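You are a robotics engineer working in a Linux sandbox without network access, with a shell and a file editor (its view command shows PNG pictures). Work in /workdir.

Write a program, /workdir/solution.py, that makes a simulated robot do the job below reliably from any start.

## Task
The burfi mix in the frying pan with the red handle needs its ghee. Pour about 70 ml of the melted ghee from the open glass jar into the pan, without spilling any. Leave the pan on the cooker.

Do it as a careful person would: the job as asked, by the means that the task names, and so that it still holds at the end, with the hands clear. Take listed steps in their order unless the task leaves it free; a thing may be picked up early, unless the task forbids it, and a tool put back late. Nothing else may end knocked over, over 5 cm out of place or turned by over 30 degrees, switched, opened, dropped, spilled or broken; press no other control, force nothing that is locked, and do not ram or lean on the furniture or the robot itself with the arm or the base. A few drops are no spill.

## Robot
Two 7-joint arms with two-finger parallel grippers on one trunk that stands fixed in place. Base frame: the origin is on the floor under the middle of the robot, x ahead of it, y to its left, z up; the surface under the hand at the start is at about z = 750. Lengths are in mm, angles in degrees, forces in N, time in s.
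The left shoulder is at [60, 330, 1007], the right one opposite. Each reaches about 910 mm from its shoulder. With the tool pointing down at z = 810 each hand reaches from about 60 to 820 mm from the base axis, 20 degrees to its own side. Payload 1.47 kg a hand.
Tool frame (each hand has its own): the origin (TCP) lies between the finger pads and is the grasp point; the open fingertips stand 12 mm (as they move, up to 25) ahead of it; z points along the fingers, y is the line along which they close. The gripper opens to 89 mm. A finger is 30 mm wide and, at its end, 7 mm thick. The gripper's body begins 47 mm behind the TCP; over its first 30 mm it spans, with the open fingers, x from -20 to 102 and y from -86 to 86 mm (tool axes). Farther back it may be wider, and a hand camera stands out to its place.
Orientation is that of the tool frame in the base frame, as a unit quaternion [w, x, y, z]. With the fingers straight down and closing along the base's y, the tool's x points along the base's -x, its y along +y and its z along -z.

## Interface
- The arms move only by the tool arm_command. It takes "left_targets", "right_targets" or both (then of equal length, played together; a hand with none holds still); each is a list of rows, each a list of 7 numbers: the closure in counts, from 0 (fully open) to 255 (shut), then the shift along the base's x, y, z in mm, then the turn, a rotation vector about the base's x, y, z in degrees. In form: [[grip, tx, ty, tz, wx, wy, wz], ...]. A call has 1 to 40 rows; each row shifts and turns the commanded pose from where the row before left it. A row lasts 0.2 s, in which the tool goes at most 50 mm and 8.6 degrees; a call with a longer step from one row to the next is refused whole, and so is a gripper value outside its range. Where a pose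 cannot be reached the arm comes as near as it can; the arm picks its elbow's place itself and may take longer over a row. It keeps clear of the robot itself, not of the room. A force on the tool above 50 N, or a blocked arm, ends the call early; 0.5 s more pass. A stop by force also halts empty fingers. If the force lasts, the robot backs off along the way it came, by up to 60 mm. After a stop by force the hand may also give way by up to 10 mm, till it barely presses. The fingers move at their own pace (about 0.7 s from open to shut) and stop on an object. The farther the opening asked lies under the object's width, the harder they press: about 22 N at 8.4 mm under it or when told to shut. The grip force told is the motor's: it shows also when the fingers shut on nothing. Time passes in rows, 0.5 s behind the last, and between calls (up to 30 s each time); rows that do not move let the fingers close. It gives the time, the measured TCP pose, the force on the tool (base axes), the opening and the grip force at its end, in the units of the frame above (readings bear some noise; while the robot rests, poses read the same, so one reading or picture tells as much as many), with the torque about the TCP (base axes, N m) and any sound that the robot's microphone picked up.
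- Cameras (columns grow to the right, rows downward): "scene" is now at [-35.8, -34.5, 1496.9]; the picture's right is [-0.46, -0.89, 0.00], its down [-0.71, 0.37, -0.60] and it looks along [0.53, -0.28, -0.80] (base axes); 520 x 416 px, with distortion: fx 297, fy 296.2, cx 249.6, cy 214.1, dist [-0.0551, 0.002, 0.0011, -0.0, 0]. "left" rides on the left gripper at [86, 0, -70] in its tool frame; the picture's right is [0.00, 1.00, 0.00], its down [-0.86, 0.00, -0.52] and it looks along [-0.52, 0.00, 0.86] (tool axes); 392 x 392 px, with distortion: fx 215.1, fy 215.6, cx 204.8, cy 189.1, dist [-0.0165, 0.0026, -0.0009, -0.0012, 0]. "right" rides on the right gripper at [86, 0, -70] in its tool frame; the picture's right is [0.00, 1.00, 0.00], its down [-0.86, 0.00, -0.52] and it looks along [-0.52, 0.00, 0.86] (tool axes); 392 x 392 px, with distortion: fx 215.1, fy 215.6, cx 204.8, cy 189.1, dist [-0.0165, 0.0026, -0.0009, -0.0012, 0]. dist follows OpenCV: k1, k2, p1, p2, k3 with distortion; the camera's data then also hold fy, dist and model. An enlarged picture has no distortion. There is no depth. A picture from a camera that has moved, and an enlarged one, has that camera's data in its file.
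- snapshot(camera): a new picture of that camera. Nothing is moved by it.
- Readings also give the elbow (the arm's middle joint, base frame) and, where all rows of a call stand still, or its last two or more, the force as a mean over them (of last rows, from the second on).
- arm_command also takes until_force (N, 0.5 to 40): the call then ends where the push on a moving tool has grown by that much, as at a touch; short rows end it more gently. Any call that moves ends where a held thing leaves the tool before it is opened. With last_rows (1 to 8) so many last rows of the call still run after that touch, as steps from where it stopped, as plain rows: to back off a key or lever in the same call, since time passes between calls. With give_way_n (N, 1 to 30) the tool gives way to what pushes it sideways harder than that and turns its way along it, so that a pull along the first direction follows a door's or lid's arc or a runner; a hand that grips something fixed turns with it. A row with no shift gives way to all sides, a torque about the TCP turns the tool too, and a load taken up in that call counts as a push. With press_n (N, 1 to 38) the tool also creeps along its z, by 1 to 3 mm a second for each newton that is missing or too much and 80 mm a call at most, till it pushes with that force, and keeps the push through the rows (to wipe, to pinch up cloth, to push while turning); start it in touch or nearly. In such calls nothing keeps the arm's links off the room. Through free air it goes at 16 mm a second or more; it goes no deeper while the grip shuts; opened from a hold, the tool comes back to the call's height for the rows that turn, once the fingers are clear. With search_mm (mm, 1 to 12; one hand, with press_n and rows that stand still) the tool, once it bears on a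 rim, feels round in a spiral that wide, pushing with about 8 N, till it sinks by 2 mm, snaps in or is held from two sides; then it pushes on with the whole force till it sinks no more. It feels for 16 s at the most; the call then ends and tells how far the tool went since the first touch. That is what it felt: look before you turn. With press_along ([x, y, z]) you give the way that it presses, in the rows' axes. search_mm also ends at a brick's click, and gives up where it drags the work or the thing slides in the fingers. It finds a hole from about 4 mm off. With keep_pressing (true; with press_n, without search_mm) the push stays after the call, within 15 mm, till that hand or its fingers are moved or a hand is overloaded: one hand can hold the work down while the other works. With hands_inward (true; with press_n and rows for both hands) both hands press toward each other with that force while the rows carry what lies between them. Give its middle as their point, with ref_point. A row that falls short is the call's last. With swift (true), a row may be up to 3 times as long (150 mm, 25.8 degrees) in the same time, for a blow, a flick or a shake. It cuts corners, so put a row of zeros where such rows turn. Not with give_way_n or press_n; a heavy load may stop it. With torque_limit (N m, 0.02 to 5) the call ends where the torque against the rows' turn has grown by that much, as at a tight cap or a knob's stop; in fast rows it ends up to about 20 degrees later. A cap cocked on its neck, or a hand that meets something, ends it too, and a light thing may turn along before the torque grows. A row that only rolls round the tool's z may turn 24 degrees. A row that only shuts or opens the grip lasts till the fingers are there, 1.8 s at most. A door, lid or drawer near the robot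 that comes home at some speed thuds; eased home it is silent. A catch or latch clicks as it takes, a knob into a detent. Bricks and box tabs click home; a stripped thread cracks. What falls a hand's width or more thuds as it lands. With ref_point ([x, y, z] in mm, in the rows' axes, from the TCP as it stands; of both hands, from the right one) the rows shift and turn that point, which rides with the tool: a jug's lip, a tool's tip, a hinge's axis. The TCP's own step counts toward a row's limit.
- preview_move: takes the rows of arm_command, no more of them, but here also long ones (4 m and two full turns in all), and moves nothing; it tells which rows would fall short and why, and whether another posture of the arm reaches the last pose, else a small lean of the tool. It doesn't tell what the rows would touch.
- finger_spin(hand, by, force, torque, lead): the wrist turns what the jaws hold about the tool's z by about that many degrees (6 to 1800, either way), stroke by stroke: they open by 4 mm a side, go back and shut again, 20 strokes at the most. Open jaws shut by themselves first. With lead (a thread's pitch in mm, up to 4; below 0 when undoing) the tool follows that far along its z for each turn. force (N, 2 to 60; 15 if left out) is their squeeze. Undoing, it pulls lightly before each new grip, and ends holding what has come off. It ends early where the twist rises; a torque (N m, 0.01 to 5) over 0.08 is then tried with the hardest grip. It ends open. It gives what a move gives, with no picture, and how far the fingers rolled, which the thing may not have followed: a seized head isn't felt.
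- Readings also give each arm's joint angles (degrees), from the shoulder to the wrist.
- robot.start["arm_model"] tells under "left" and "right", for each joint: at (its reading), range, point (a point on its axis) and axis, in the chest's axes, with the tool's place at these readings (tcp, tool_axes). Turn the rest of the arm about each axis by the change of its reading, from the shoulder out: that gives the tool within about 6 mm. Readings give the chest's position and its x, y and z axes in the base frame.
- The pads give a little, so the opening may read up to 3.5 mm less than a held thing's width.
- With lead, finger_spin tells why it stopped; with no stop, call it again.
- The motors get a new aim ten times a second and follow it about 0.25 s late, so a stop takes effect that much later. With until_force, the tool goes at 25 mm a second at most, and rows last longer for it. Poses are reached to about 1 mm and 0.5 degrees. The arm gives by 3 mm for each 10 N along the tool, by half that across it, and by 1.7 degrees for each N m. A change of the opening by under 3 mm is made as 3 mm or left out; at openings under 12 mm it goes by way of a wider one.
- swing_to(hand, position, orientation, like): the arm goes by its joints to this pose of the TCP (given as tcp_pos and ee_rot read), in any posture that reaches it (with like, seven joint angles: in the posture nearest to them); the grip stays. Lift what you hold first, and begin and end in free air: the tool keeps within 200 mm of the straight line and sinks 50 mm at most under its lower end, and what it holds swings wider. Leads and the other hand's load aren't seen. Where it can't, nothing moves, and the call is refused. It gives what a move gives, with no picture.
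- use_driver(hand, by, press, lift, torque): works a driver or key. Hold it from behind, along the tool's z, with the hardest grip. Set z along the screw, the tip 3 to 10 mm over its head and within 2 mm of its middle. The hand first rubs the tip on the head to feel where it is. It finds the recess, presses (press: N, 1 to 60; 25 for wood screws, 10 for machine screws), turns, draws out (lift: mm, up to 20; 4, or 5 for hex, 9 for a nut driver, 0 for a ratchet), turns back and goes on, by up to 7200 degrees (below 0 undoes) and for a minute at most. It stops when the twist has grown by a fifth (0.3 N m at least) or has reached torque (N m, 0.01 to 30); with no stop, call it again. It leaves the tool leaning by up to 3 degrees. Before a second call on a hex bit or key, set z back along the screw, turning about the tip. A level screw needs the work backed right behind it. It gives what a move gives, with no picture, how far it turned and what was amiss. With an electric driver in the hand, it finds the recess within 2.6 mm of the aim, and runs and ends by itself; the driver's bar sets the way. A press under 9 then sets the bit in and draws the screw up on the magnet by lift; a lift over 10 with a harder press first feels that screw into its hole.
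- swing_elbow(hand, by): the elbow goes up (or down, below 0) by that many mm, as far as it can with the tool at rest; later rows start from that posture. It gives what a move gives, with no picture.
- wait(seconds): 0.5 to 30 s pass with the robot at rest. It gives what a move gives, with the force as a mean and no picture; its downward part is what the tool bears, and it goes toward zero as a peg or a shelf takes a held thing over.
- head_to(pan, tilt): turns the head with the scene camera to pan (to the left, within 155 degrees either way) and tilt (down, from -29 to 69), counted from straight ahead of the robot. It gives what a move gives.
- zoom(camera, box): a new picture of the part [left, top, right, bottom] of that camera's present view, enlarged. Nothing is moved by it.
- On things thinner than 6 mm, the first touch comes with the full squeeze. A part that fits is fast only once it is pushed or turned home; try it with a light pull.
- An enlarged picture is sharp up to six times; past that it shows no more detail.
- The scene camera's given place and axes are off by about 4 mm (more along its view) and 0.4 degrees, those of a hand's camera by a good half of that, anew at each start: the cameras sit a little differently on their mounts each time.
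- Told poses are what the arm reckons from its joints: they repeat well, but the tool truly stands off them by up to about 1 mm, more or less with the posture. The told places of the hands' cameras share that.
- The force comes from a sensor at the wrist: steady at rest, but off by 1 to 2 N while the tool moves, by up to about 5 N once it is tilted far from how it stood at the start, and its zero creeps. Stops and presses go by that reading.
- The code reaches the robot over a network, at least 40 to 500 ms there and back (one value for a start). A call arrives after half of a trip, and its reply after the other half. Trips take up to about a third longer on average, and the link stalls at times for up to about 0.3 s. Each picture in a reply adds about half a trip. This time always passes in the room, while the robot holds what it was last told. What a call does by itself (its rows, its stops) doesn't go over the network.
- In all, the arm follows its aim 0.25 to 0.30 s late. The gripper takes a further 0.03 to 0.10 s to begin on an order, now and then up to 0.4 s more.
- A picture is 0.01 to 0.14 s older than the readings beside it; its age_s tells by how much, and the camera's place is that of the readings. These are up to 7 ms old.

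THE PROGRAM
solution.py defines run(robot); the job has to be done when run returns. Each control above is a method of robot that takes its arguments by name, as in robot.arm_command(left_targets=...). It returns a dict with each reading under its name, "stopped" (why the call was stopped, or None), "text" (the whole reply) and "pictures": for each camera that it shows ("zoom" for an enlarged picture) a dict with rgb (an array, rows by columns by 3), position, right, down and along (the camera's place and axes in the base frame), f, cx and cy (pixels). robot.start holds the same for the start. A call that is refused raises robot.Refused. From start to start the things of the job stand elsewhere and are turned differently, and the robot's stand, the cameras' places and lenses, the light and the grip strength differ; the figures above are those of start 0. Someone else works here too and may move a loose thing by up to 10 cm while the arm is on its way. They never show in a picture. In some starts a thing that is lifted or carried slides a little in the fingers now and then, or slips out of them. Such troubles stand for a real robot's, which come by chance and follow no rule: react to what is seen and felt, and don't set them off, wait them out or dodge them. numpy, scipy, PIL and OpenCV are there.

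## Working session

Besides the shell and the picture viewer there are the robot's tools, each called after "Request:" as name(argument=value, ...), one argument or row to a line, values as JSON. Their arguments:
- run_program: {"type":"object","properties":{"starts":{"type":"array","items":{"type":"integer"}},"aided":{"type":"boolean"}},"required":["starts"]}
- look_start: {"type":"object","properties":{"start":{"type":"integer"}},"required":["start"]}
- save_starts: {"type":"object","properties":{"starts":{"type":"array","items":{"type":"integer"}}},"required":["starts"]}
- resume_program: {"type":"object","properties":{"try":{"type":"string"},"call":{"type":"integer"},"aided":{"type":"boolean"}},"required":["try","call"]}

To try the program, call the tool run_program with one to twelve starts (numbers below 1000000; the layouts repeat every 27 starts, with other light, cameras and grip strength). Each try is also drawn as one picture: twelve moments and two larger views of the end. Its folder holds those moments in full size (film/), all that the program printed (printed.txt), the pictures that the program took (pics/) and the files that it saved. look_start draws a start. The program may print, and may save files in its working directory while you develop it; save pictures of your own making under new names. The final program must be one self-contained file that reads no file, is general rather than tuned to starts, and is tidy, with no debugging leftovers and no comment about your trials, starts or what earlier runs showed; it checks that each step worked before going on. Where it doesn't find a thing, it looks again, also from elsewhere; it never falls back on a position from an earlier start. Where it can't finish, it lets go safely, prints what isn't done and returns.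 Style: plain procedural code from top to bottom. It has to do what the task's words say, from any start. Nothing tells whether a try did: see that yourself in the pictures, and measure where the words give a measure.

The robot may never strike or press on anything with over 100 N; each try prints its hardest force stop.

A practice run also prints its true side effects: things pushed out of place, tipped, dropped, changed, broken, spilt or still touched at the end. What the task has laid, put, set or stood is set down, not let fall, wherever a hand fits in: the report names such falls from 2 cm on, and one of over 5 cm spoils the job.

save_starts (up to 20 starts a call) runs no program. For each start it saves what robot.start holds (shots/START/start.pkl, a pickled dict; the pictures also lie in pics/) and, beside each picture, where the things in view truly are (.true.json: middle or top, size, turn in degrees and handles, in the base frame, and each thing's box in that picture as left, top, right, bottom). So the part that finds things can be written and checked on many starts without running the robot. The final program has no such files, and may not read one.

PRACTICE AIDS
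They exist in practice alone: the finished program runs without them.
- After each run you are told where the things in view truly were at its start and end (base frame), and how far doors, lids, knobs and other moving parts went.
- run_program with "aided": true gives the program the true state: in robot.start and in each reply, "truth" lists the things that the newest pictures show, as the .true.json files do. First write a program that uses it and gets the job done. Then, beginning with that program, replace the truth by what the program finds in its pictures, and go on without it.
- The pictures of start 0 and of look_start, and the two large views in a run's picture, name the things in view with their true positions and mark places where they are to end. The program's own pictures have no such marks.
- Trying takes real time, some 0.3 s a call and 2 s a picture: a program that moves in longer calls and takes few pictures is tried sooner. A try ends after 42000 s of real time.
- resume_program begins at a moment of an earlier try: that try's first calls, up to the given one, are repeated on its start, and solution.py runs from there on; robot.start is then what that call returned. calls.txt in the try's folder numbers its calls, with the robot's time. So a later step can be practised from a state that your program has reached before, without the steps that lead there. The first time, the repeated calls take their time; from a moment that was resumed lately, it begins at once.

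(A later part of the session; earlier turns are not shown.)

View /workdir/pics/m0.png

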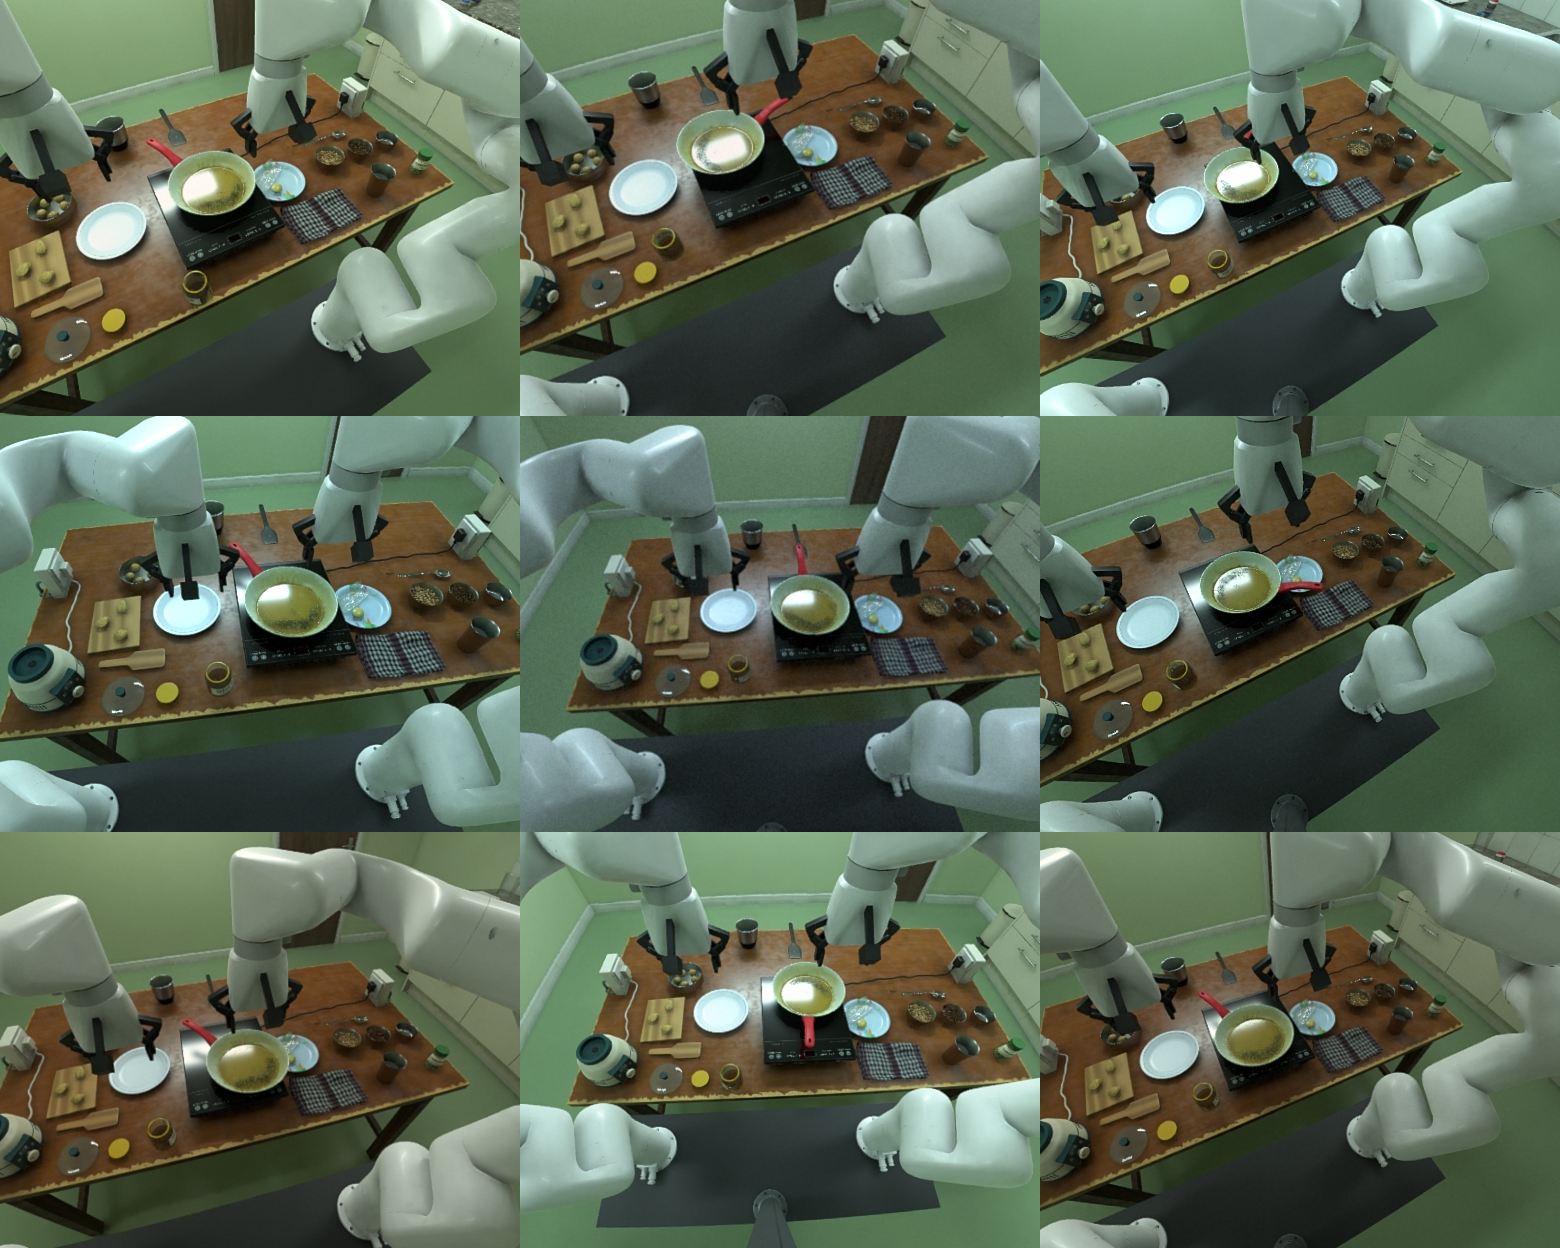

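View /workdir/pics/m9.png

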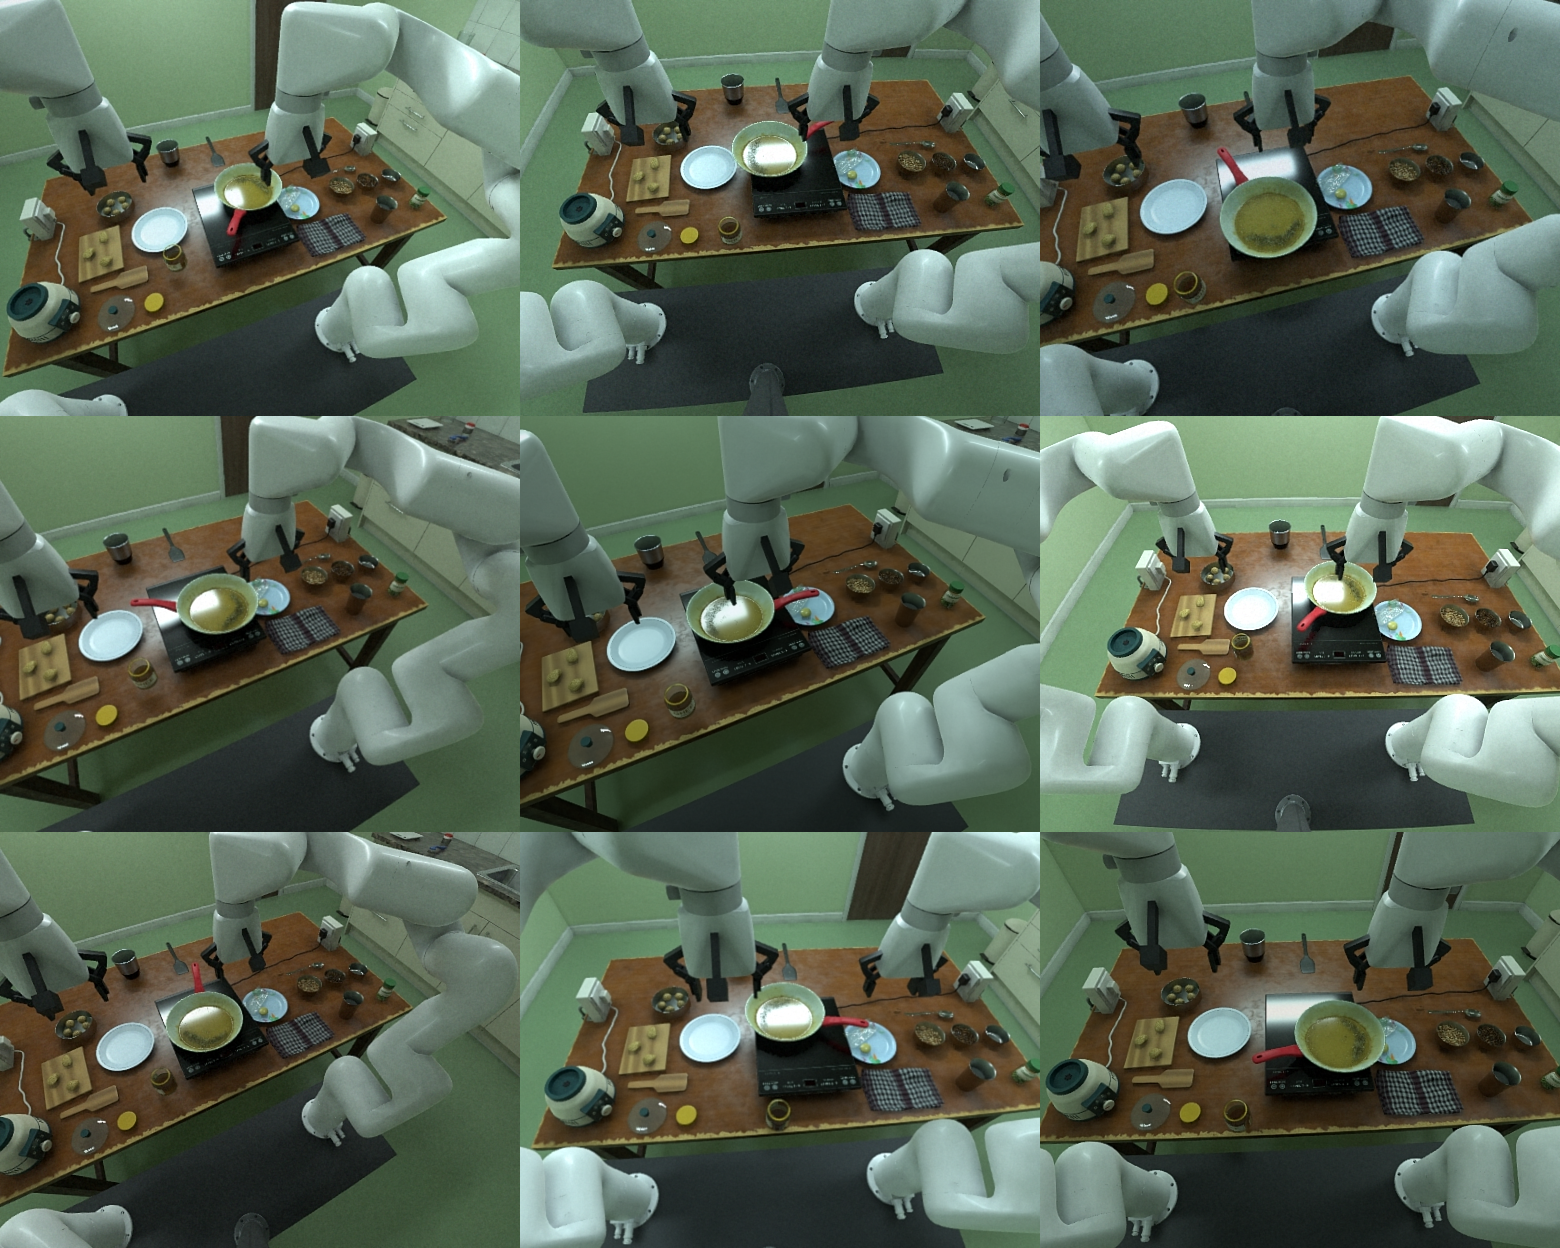

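View /workdir/pics/m18.png

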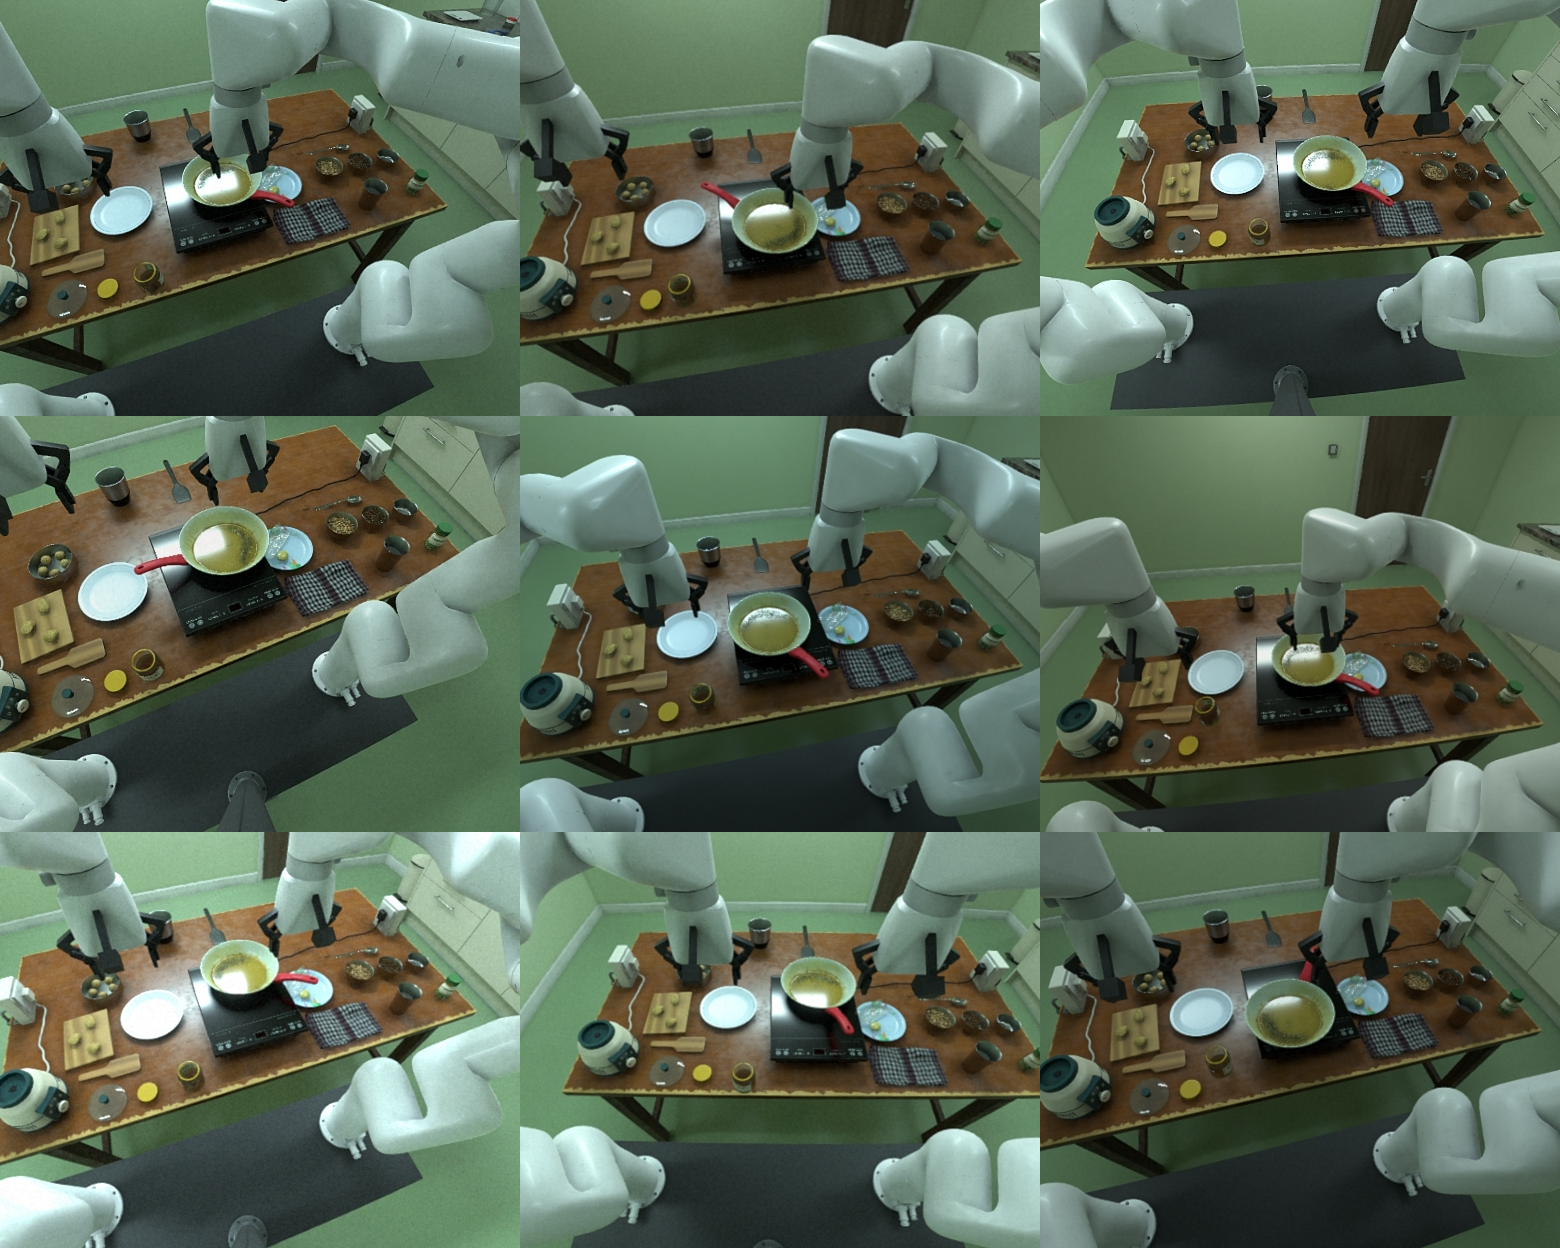

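```bash
cd /workdir; cat > solution.py <<'E'
import numpy as np, json
def run(robot):
    T={t['name']:t for t in robot.start['truth']} if isinstance(robot.start['truth'],list) else robot.start['truth']
    print(json.dumps(robot.start['truth'])[:3000])
    r=robot.head_to(pan=0,tilt=60)
    print(r.keys()); print(r['text'])
    r=robot.snapshot(camera='scene')
    print(r.keys()); print(r['text'])
    p=r['pictures']['scene']
    for name,h in (('ghee jar',28),('frying pan',60)):
        d=np.array(T[name]['centre'])-p['position']
        u=p['cx']+p['f']*d@p['right']/(d@p['along']); v=p['cy']+p['f']*d@p['down']/(d@p['along'])
        z=robot.zoom(camera='scene',box=[int(u-h*1.25),int(v-h),int(u+h*1.25),int(v+h)])
        print(z['text'],{k:(v if k!='rgb' else v.shape) for k,v in z['pictures']['zoom'].items()})
    r=robot.wait(seconds=2); print(r['text'])
    r=robot.wait(seconds=2); print(r['text'])
    r=robot.wait(seconds=10); print(r['text'])
    r=robot.arm_command(left_targets=[[0,0,0,0,0,0,0]]*5); print(r['text'], r['pictures'].keys())
    r=robot.preview_move(left_targets=[[0,0,0,-300,0,0,0],[0,0,0,0,0,-90,0]]); print(r)
E
```

```text
(no output)
```

Request:
run_program(
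  starts=[1],
  aided=true,
)

```text
start 1: the program ran to its end; ended at 20 s after 9 calls; force stops 0; side effects: none; picture: runs/003_start1/film.png
truly, at the start (base frame, mm): ghee jar middle [357.0, 80.0, 799.0], turned 87.0 degrees; frying pan middle [580.0, -208.0, 854.0], turned -108.0 degrees; ghee jar lid middle [320.0, 160.0, 757.0], turned 90.0 degrees; minus key middle [365.0, -75.0, 811.0], slid to -0.0 (shut 0.0, open 0.0); plus key middle [365.0, -98.0, 811.0], slid to -0.0 (shut 0.0, open 0.0); heat key middle [365.0, -302.0, 811.0], slid to -0.0 (shut 0.0, open 0.0); power key middle [365.0, -325.0, 811.0], slid to -0.0 (shut 0.0, open 0.0); wooden paddle middle [432.0, 263.0, 755.0], turned 90.0 degrees; mixer jar lid middle [328.0, 275.0, 769.0], turned 90.0 degrees; speed knob middle [334.0, 377.0, 800.0], turned to 0.0 degrees (shut 0.0, open 120.0); burfi portion middle [517.0, 299.0, 771.0]; induction cooker middle [532.0, -200.0, 781.0], turned 90.0 degrees; white plate middle [599.0, 105.0, 760.0], turned 90.0 degrees
truly, at the end (base frame, mm): ghee jar middle [357.0, 80.0, 799.0], turned 87.0 degrees; frying pan middle [580.0, -208.0, 854.0], turned -108.0 degrees; ghee jar lid middle [320.0, 160.0, 757.0], turned 90.0 degrees; minus key middle [365.0, -75.0, 811.0], slid to -0.0 (shut 0.0, open 0.0); plus key middle [365.0, -98.0, 811.0], slid to -0.0 (shut 0.0, open 0.0); heat key middle [365.0, -302.0, 811.0], slid to -0.0 (shut 0.0, open 0.0); power key middle [365.0, -325.0, 811.0], slid to -0.0 (shut 0.0, open 0.0); wooden paddle middle [432.0, 263.0, 755.0], turned 90.0 degrees; mixer jar lid middle [328.0, 275.0, 769.0], turned 90.0 degrees; speed knob middle [334.0, 377.0, 800.0], turned to 0.0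 degrees (shut 0.0, open 120.0); burfi portion middle [517.0, 299.0, 771.0]; induction cooker middle [532.0, -200.0, 781.0], turned 90.0 degrees; white plate middle [599.0, 105.0, 760.0], turned 90.0 degrees
truly, parts that move: minus key slides from 0 (shut) to 0 (open) mm: -0 at the start, -0 to -0 on the way, -0 at the end; plus key slides from 0 (shut) to 0 (open) mm: -0 at the start, -0 to -0 on the way, -0 at the end; heat key slides from 0 (shut) to 0 (open) mm: -0 at the start, -0 to -0 on the way, -0 at the end; power key slides from 0 (shut) to 0 (open) mm: -0 at the start, -0 to -0 on the way, -0 at the end; speed knob turns from 0 (shut) to 120 (open) degrees: 0 at the start, 0 to 0 on the way, 0 at the end
8.1, -13.4, 101.1, -137.9]
right_elbow: [36.0, -446.0, 1279.8]
left joints allow a turn about the tool's z of: [40.0, -330.0]
chest position: [0.1, 0.0, 1007.1]
chest axes: [[1.0, 0.0, 0.0], [0.0, 1.0, 0.0], [0.0, 0.0, 1.0]]
head pan, tilt: [0.0, 60.0] dict_keys([])
{'stopped': None, 'text': 'every row is in reach', 'every row is in reach': '', 'truth': [{'name': 'ghee jar', 'centre': [357.0, 80.0, 799.0], 'size': [68.0, 68.0, 98.0], 'yaw': 87.0, 'tilt': 0, 'foot_top_z': [750.0, 848.0]}, {'name': 'frying pan', 'centre': [580.0, -208.0, 854.0], 'size': [361.0, 267.0, 83.0], 'yaw': -108.0, 'tilt': 0, 'foot_top_z': [812.0, 895.0], 'handles': [[637.0, -359.0, 882.0]]}, {'name': 'ghee jar lid', 'centre': [320.0, 160.0, 757.0], 'size': [58.0, 57.0, 15.0], 'yaw': 90.0, 'tilt': 0, 'foot_top_z': [750.0, 765.0]}, {'name': 'minus key', 'centre': [365.0, -75.0, 811.0], 'handles': [[365.0, -75.0, 812.0]], 'moves': 'slides', 'axis': [0.0, 0.0, -1.0], 'now': -0.0, 'shut_open': [0.0, 0.0]}, {'name': 'plus key', 'centre': [365.0, -98.0, 811.0], 'handles': [[365.0, -98.0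, 812.0]], 'moves': 'slides', 'axis': [0.0, 0.0, -1.0], 'now': -0.0, 'shut_open': [0.0, 0.0]}, {'name': 'heat key', 'centre': [365.0, -302.0, 811.0], 'handles': [[365.0, -302.0, 812.0]], 'moves': 'slides', 'axis': [0.0, 0.0, -1.0], 'now': -0.0, 'shut_open': [0.0, 0.0]}, {'name': 'power key', 'centre': [365.0, -325.0, 811.0], 'handles': [[365.0, -325.0, 812.0]], 'moves': 'slides', 'axis': [0.0, 0.0, -1.0], 'now': -0.0, 'shut_open': [0.0, 0.0]}, {'name': 'wooden paddle', 'centre': [432.0, 263.0, 755.0], 'size': [185.0, 62.0, 10.0], 'yaw': 90.0, 'tilt': 0, 'foot_top_z': [750.0, 760.0]}, {'name': 'mixer jar lid', 'centre': [328.0, 275.0, 769.0], 'size': [112.0, 112.0, 38.0], 'yaw': 90.0, 'tilt': 0, 'foot_top_z': [750.0, 788.0]}, {'name': 'speed knob', 'centre': [334.0, 377.0, 800.0], 'handles': [[332.0, 374.0, 800.0]], 'moves': 'turns', 'axis': [0.5, 0.87, 0.0], 'pivot': [340.0, 388.0, 800.0], 'now': 0.0, 'shut_open': [0.0, 120.0]}, {'name': 'burfi portion', 'centre': [517.0, 299.0, 771.0], 'corners': [[500.0, 301.0, 770.0], [521.0, 279.0, 770.0], [534.0, 297.0, 768.0], [517.0, 322.0, 766.0]], 'top_z': 782.0}, {'name': 'induction cooker', 'centre': [532.0, -200.0, 781.0], 'size': [300.0, 376.0, 62.0], 'yaw': 90.0, 'tilt': 0, 'foot_top_z': [750.0, 812.0]}, {'name': 'white plate', 'centre': [599.0, 105.0, 760.0], 'size': [210.0, 210.0, 21.0], 'yaw': 90.0, 'tilt': 0, 'foot_top_z': [750.0, 771.0]}], 'pictures': {}}
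```

```bash
cd /workdir; ls -R runs | head -40; cut -c1-400 runs/003_start1/printed.txt | grep -v "^right_\|chest"; cat runs/003_start1/calls.txt
```

```text
runs:
003_start1

runs/003_start1:
calls.txt
film
film.png
pics
printed.txt
solution.py

runs/003_start1/film:
00_0s.png
01_0s.png
02_2s.png
03_2s.png
04_2s.png
05_7s.png
06_7s.png
07_18s.png
08_18s.png
09_18s.png
10_20s.png
11_20s.png

runs/003_start1/pics:
000_left.json
000_left.png
000_right.json
000_right.png
000_scene.json
000_scene.png
002_scene.json
002_scene.png
003_zoom.json
003_zoom.png
004_zoom.json
004_zoom.png
[{"name": "ghee jar", "centre": [357.0, 80.0, 799.0], "size": [68.0, 68.0, 98.0], "yaw": 87.0, "tilt": 0, "foot_top_z": [750.0, 848.0]}, {"name": "frying pan", "centre": [580.0, -208.0, 854.0], "size": [361.0, 267.0, 83.0], "yaw": -108.0, "tilt": 0, "foot_top_z": [812.0, 895.0], "handles": [[637.0, -359.0, 882.0]]}, {"name": "ghee jar lid", "centre": [320.0, 160.0, 757.0], "size": [58.0, 57.0, 15.
clock: 1.4
left_tcp_pos: [370.7, 126.9, 1125.2]
left_ee_rot: [0.0, 0.0, 1.0, 0.0]
left_contact_force: [0.0, 0.0, 0.0]
left_wrist_torque: [0.0, 0.0, 0.0]
left_opening: 88.9
left_grasp_force: 0.0
left_joint angles: [57.0, -20.9, -18.5, 110.5, -6.5, 89.4, -140.3]
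left_elbow: [41.9, 388.0, 1297.9]
head pan, tilt: [0.0, 60.0]
dict_keys(['stopped', 'text', 'taken', 'truth', 'pictures'])
taken
7.40 times; it has an f, cx and cy of its own {'position': array([ -34.7,   -0. , 1488.5]), 'right': array([ 0., -1.,  0.]), 'down': array([-0.8659,  0.    , -0.5003]), 'along': array([ 0.5003,  0.    , -0.8659]), 'f': 2170.8, 'cx': 487.1, 'cy': 194.5, 'age_s': 0.101, 'rgb': (417, 520, 3)}
3.36 times; it has an f, cx and cy of its own {'position': array([ -34.7,   -0. , 1488.5]), 'right': array([ 0., -1.,  0.]), 'down': array([-0.8659,  0.    , -0.5003]), 'along': array([ 0.5003,  0.    , -0.8659]), 'f': 985.6, 'cx': 16.7, 'cy': 464.7, 'age_s': 0.081, 'rgb': (417, 520, 3)}
clock: 4.6
left_tcp_pos: [370.7, 126.9, 1125.2]
left_ee_rot: [0.0, 0.0, 1.0, 0.0]
left_contact_force: [0.1, -0.1, -0.1]
left_mean force: [0.01, -0.02, -0.01]
left_wrist_torque: [0.01, 0.02, 0.0]
left_opening: 88.9
left_grasp_force: 0.0
left_joint angles: [57.0, -20.9, -18.5, 110.5, -6.5, 89.4, -140.3]
left_elbow: [41.9, 388.0, 1297.9]
head pan, tilt: [0.0, 60.0]
clock: 7.2
left_tcp_pos: [370.7, 126.9, 1125.2]
left_ee_rot: [0.0, 0.0, 1.0, 0.0]
left_contact_force: [0.0, -0.1, 0.0]
left_mean force: [0.02, -0.02, -0.04]
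left_wrist_torque: [0.02, 0.0, 0.0]
left_opening: 88.9
left_grasp_force: 0.0
left_joint angles: [57.0, -20.9, -18.5, 110.5, -6.5, 89.4, -140.3]
left_elbow: [41.9, 388.0, 1297.9]
head pan, tilt: [0.0, 60.0]
clock: 17.8
left_tcp_pos: [370.7, 126.9, 1125.2]
left_ee_rot: [0.0, 0.0, 1.0, 0.0]
left_contact_force: [0.0, 0.0, -0.2]
left_mean force: [0.05, -0.04, -0.11]
left_wrist_torque: [0.0, 0.01, 0.0]
left_opening: 88.9
left_grasp_force: 0.0
left_joint angles: [57.0, -20.9, -18.5, 110.5, -6.5, 89.4, -140.3]
left_elbow: [41.9, 388.0, 1297.9]
head pan, tilt: [0.0, 60.0]
clock: 19.5
left_tcp_pos: [370.7, 126.9, 1125.2]
left_ee_rot: [0.0, 0.0, 1.0, 0.0]
left_contact_force: [0.1, -0.1, -0.2]
left_mean force: [0.06, -0.03, -0.14]
left_wrist_torque: [0.02, 0.01, 0.0]
left_opening: 88.9
left_grasp_force: 0.0
left_joint angles: [57.0, -20.9, -18.5, 110.5, -6.5, 89.4, -140.3]
left_elbow: [41.9, 388.0, 1297.9]
left joints allow a turn about the tool's z of: [40.0, -330.0]
head pan, tilt: [0.0, 60.0] dict_keys([])
{'stopped': None, 'text': 'every row is in reach', 'every row is in reach': '', 'truth': [{'name': 'ghee jar', 'centre': [357.0, 80.0, 799.0], 'size': [68.0, 68.0, 98.0], 'yaw': 87.0, 'tilt': 0, 'foot_top_z': [750.0, 848.0]}, {'name': 'frying pan', 'centre': [580.0, -208.0, 854.0], 'size': [361.0, 267.0, 83.0], 'yaw': -108.0, 'tilt': 0, 'foot_top_z': [812.0, 895.0], 'handles': [[637.0, -359.0, 882
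1 1.4 s head_to
2 1.5 s snapshot
3 1.7 s zoom
4 1.9 s zoom
5 4.6 s wait
6 7.2 s wait
7 17.8 s wait
8 19.5 s arm_command
9 19.6 s preview_move
```

View /workdir/runs/003_start1/pics/003_zoom.png

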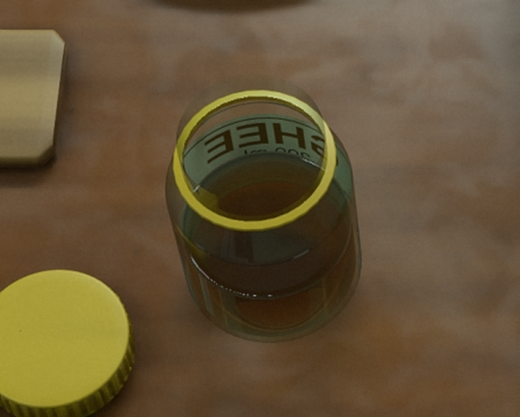

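View /workdir/runs/003_start1/pics/004_zoom.png

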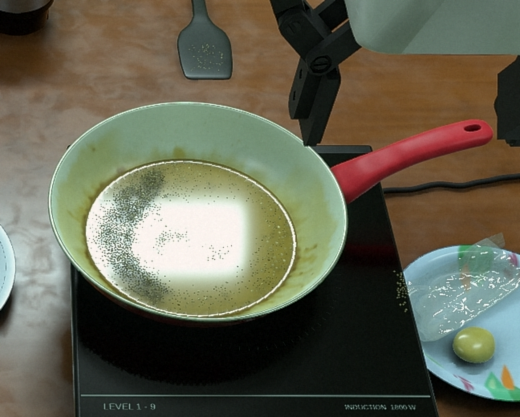

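View /workdir/runs/003_start1/film.png

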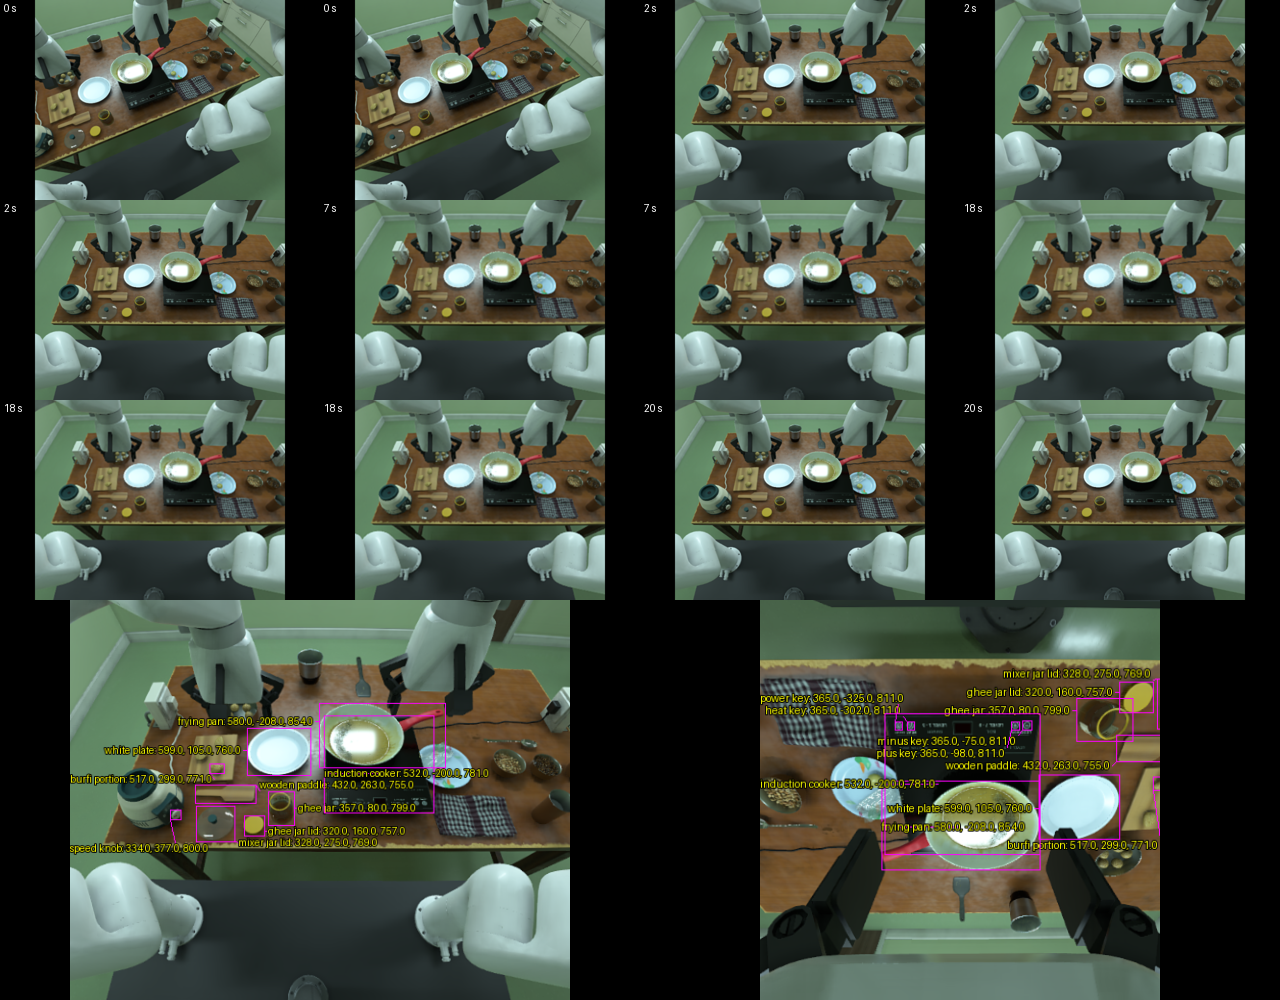

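```bash
cd /workdir; cat > solution.py <<'E'
import numpy as np, json
def run(robot):
    L=[]
    for i in range(80):
        r=robot.wait(seconds=3)
        L.append([r['clock']]+r['left_mean force']+r['right_mean force'])
    np.save('creep.npy',np.array(L))
E
```

```text
(no output)
```

Request:
run_program(
  starts=[1,2,3],
)

```text
start 1: the program ran to its end; ended at 291 s after 80 calls; force stops 0; side effects: none; picture: runs/004_start1/film.png
truly, at the start (base frame, mm): ghee jar middle [357.0, 80.0, 799.0], turned 87.0 degrees; frying pan middle [580.0, -208.0, 854.0], turned -108.0 degrees; ghee jar lid middle [320.0, 160.0, 757.0], turned 90.0 degrees; minus key middle [365.0, -75.0, 811.0], slid to -0.0 (shut 0.0, open 0.0); plus key middle [365.0, -98.0, 811.0], slid to -0.0 (shut 0.0, open 0.0); heat key middle [365.0, -302.0, 811.0], slid to -0.0 (shut 0.0, open 0.0); power key middle [365.0, -325.0, 811.0], slid to -0.0 (shut 0.0, open 0.0); wooden paddle middle [432.0, 263.0, 755.0], turned 90.0 degrees; mixer jar lid middle [328.0, 275.0, 769.0], turned 90.0 degrees; speed knob middle [334.0, 377.0, 800.0], turned to 0.0 degrees (shut 0.0, open 120.0); burfi portion middle [517.0, 299.0, 771.0]; induction cooker middle [532.0, -200.0, 781.0], turned 90.0 degrees; white plate middle [599.0, 105.0, 760.0], turned 90.0 degrees
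truly, at the end (base frame, mm): ghee jar middle [357.0, 80.0, 799.0], turned 87.0 degrees; frying pan middle [580.0, -208.0, 854.0], turned -108.0 degrees; ghee jar lid middle [320.0, 160.0, 757.0], turned 90.0 degrees; minus key middle [365.0, -75.0, 811.0], slid to -0.0 (shut 0.0, open 0.0); plus key middle [365.0, -98.0, 811.0], slid to -0.0 (shut 0.0, open 0.0); heat key middle [365.0, -302.0, 811.0], slid to -0.0 (shut 0.0, open 0.0); power key middle [365.0, -325.0, 811.0], slid to -0.0 (shut 0.0, open 0.0); wooden paddle middle [432.0, 263.0, 755.0], turned 90.0 degrees; mixer jar lid middle [328.0, 275.0, 769.0], turned 90.0 degrees; speed knob middle [334.0, 377.0, 800.0], turned to 0.0 degrees (shut 0.0, open 120.0); burfi portion middle [517.0, 299.0, 771.0]; induction cooker middle [532.0, -200.0, 781.0], turned 90.0 degrees; white plate middle [599.0, 105.0, 760.0], turned 90.0 degrees
truly, parts that move: minus key slides from 0 (shut) to 0 (open) mm: -0 at the start, -0 to -0 on the way, -0 at the end; plus key slides from 0 (shut) to 0 (open) mm: -0 at the start, -0 to -0 on the way, -0 at the end; heat key slides from 0 (shut) to 0 (open) mm: -0 at the start, -0 to -0 on the way, -0 at the end; power key slides from 0 (shut) to 0 (open) mm: -0 at the start, -0 to -0 on the way, -0 at the end; speed knob turns from 0 (shut) to 120 (open) degrees: 0 at the start, 0 to 0 on the way, 0 at the end

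start 2: the program ran to its end; ended at 301 s after 80 calls; force stops 0; side effects: none; picture: runs/004_start2/film.png
truly, at the start (base frame, mm): ghee jar middle [310.0, 24.0, 799.0], turned -52.0 degrees; frying pan middle [593.0, -197.0, 854.0], turned -62.0 degrees; plus key middle [365.0, -98.0, 811.0], slid to -0.0 (shut 0.0, open 0.0); heat key middle [365.0, -302.0, 811.0], slid to -0.0 (shut 0.0, open 0.0); minus key middle [365.0, -75.0, 811.0], slid to -0.0 (shut 0.0, open 0.0); ghee jar lid middle [320.0, 160.0, 757.0], turned 90.0 degrees; power key middle [365.0, -325.0, 811.0], slid to -0.0 (shut 0.0, open 0.0); wooden paddle middle [432.0, 263.0, 755.0], turned 90.0 degrees; mixer jar lid middle [328.0, 275.0, 769.0], turned 90.0 degrees; speed knob middle [334.0, 377.0, 800.0], turned to 0.0 degrees (shut 0.0, open 120.0); induction cooker middle [532.0, -200.0, 781.0], turned 90.0 degrees; burfi portion middle [517.0, 299.0, 771.0]; white plate middle [599.0, 105.0, 760.0], turned 90.0 degrees; mixer grinder middle [384.0, 463.0, 816.0], turned -30.0 degrees; wooden board middle [575.0, 325.0, 756.0], turned 93.0 degrees; burfi portion middle [573.0, 358.0, 772.0]
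truly, at the end (base frame, mm): ghee jar middle [310.0, 24.0, 799.0], turned -52.0 degrees; frying pan middle [593.0, -197.0, 854.0], turned -62.0 degrees; plus key middle [365.0, -98.0, 811.0], slid to -0.0 (shut 0.0, open 0.0); heat key middle [365.0, -302.0, 811.0], slid to -0.0 (shut 0.0, open 0.0); minus key middle [365.0, -75.0, 811.0], slid to -0.0 (shut 0.0, open 0.0); ghee jar lid middle [320.0, 160.0, 757.0], turned 90.0 degrees; power key middle [365.0, -325.0, 811.0], slid to -0.0 (shut 0.0, open 0.0); wooden paddle middle [432.0, 263.0, 755.0], turned 90.0 degrees; mixer jar lid middle [328.0, 275.0, 769.0], turned 90.0 degrees; speed knob middle [334.0, 377.0, 800.0], turned to 0.0 degrees (shut 0.0, open 120.0); induction cooker middle [532.0, -200.0, 781.0], turned 90.0 degrees; burfi portion middle [517.0, 299.0, 771.0]; white plate middle [599.0, 105.0, 760.0], turned 90.0 degrees; mixer grinder middle [384.0, 463.0, 816.0], turned -30.0 degrees; wooden board middle [575.0, 325.0, 756.0], turned 93.0 degrees; burfi portion middle [573.0, 358.0, 772.0]
truly, parts that move: plus key slides from 0 (shut) to 0 (open) mm: -0 at the start, -0 to -0 on the way, -0 at the end; heat key slides from 0 (shut) to 0 (open) mm: -0 at the start, -0 to -0 on the way, -0 at the end; minus key slides from 0 (shut) to 0 (open) mm: -0 at the start, -0 to -0 on the way, -0 at the end; power key slides from 0 (shut) to 0 (open) mm: -0 at the start, -0 to -0 on the way, -0 at the end; speed knob turns from 0 (shut) to 120 (open) degrees: 0 at the start, 0 to 0 on the way, 0 at the end

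start 3: the program ran to its end; ended at 287 s after 80 calls; force stops 0; side effects: none; picture: runs/004_start3/film.png
truly, at the start (base frame, mm): ghee jar middle [326.0, 23.0, 799.0], turned -57.0 degrees; frying pan middle [564.0, -191.0, 854.0], turned 3.0 degrees; minus key middle [365.0, -75.0, 811.0], slid to -0.0 (shut 0.0, open 0.0); plus key middle [365.0, -98.0, 811.0], slid to -0.0 (shut 0.0, open 0.0); heat key middle [365.0, -302.0, 811.0], slid to -0.0 (shut 0.0, open 0.0); power key middle [365.0, -325.0, 811.0], slid to -0.0 (shut 0.0, open 0.0); ghee jar lid middle [320.0, 160.0, 757.0], turned 90.0 degrees; induction cooker middle [532.0, -200.0, 781.0], turned 90.0 degrees; wooden paddle middle [432.0, 263.0, 755.0], turned 90.0 degrees; white plate middle [599.0, 105.0, 760.0], turned 90.0 degrees; mixer jar lid middle [328.0, 275.0, 769.0], turned 90.0 degrees; ghee lump middle [512.0, -422.0, 763.0]; burfi portion middle [517.0, 299.0, 771.0]; polythene sheet middle [573.0, -417.0, 764.0], its own corners [[635.0, -459.0, 771.0], [563.0, -344.0, 776.0], [565.0, -357.0, 777.0], [618.0, -458.0, 797.0]], 44% lying open; flowered plate middle [537.0, -441.0, 760.0], turned 90.0 degrees; speed knob middle [334.0, 377.0, 800.0], turned to 0.0 degrees (shut 0.0, open 120.0)
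truly, at the end (base frame, mm): ghee jar middle [326.0, 23.0, 799.0], turned -57.0 degrees; frying pan middle [564.0, -191.0, 854.0], turned 3.0 degrees; minus key middle [365.0, -75.0, 811.0], slid to -0.0 (shut 0.0, open 0.0); plus key middle [365.0, -98.0, 811.0], slid to -0.0 (shut 0.0, open 0.0); heat key middle [365.0, -302.0, 811.0], slid to -0.0 (shut 0.0, open 0.0); power key middle [365.0, -325.0, 811.0], slid to -0.0 (shut 0.0, open 0.0); ghee jar lid middle [320.0, 160.0, 757.0], turned 90.0 degrees; induction cooker middle [532.0, -200.0, 781.0], turned 90.0 degrees; wooden paddle middle [432.0, 263.0, 755.0], turned 90.0 degrees; white plate middle [599.0, 105.0, 760.0], turned 90.0 degrees; mixer jar lid middle [328.0, 275.0, 769.0], turned 90.0 degrees; ghee lump middle [512.0, -422.0, 763.0]; burfi portion middle [517.0, 299.0, 771.0]; polythene sheet middle [573.0, -417.0, 764.0], its own corners [[635.0, -459.0, 771.0], [563.0, -344.0, 776.0], [565.0, -357.0, 777.0], [618.0, -458.0, 797.0]], 44% lying open; flowered plate middle [537.0, -441.0, 760.0], turned 90.0 degrees; speed knob middle [334.0, 377.0, 800.0], turned to 0.0 degrees (shut 0.0, open 120.0)
truly, parts that move: minus key slides from 0 (shut) to 0 (open) mm: -0 at the start, -0 to -0 on the way, -0 at the end; plus key slides from 0 (shut) to 0 (open) mm: -0 at the start, -0 to -0 on the way, -0 at the end; heat key slides from 0 (shut) to 0 (open) mm: -0 at the start, -0 to -0 on the way, -0 at the end; power key slides from 0 (shut) to 0 (open) mm: -0 at the start, -0 to -0 on the way, -0 at the end; speed knob turns from 0 (shut) to 120 (open) degrees: 0 at the start, 0 to 0 on the way, 0 at the end
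```

```bash
cd /workdir; ls runs runs/*; python3 -c "import matplotlib; print(matplotlib.__version__)"
```

```text
runs:
003_start1
004_start1
004_start2
004_start3

runs/003_start1:
calls.txt
film
film.png
pics
printed.txt
solution.py

runs/004_start1:
calls.txt
creep.npy
film
film.png
pics
printed.txt
solution.py

runs/004_start2:
calls.txt
creep.npy
film
film.png
pics
printed.txt
solution.py

runs/004_start3:
calls.txt
creep.npy
film
film.png
pics
printed.txt
solution.pyTraceback (most recent call last):
  File "<string>", line 1, in <module>
    import matplotlib; print(matplotlib.__version__)
    ^^^^^^^^^^^^^^^^^
ModuleNotFoundError: No module named 'matplotlib'
```

```bash
cd /workdir; cat > plot.py <<'E'
import numpy as np, cv2
COL=[(200,0,0),(0,140,0),(0,0,220),(180,0,180),(0,150,200),(120,120,0),(0,0,0),(100,100,100)]
def plot(series,w=700,h=400,pts=False):
    im=np.full((h,w,3),255,np.uint8)
    X=np.concatenate([np.asarray(s[0],float) for s in series]);Y=np.concatenate([np.asarray(s[1],float) for s in series])
    x0,x1,y0,y1=X.min(),X.max(),Y.min(),Y.max()
    f=lambda x,y:(int(60+(x-x0)/(x1-x0+1e-9)*(w-70)),int(h-25-(y-y0)/(y1-y0+1e-9)*(h-35)))
    for k in range(6):
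        y=y0+(y1-y0)*k/5;x=x0+(x1-x0)*k/5
        cv2.line(im,f(x0,y),f(x1,y),(220,220,220));cv2.putText(im,'%.3g'%y,(2,f(x0,y)[1]+4),0,.4,(0,0,0))
        cv2.line(im,f(x,y0),f(x,y1),(220,220,220));cv2.putText(im,'%.4g'%x,(f(x,y0)[0]-20,h-8),0,.4,(0,0,0))
    for k,s in enumerate(series):
        P=np.array([f(a,b) for a,b in zip(s[0],s[1])])
        if pts:
            for p in P: cv2.circle(im,tuple(int(v) for v in p),2,COL[k%8],-1)
        else: cv2.polylines(im,[P],False,COL[k%8],1,cv2.LINE_AA)
    return im
E
python3 -c "
from plot import *
ims=[]
for s in (1,2,3):
    a=np.load(f'runs/004_start{s}/creep.npy')
    ims.append(plot([(a[:,0],a[:,k]) for k in range(1,7)],h=330))
    for lag in (1,2,4,8,16): print(s,lag,np.round(np.std(a[lag:,1:]-a[:-lag,1:],axis=0),3))
cv2.imwrite('pics/creep.png',np.vstack(ims))
"
```

```text
1 1 [0.016 0.019 0.02  0.028 0.031 0.035]
1 2 [0.024 0.028 0.035 0.041 0.049 0.056]
1 4 [0.035 0.039 0.053 0.053 0.069 0.087]
1 8 [0.052 0.052 0.076 0.07  0.081 0.113]
1 16 [0.063 0.062 0.11  0.075 0.129 0.123]
2 1 [0.026 0.031 0.033 0.02  0.02  0.017]
2 2 [0.039 0.047 0.051 0.028 0.03  0.026]
2 4 [0.05  0.072 0.077 0.037 0.046 0.041]
2 8 [0.057 0.103 0.108 0.051 0.078 0.066]
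2 16 [0.087 0.133 0.135 0.074 0.123 0.097]
3 1 [0.036 0.034 0.036 0.032 0.033 0.033]
3 2 [0.055 0.053 0.058 0.053 0.054 0.051]
3 4 [0.084 0.08  0.083 0.081 0.077 0.074]
3 8 [0.126 0.124 0.099 0.125 0.115 0.103]
3 16 [0.18  0.181 0.121 0.198 0.129 0.148]
```

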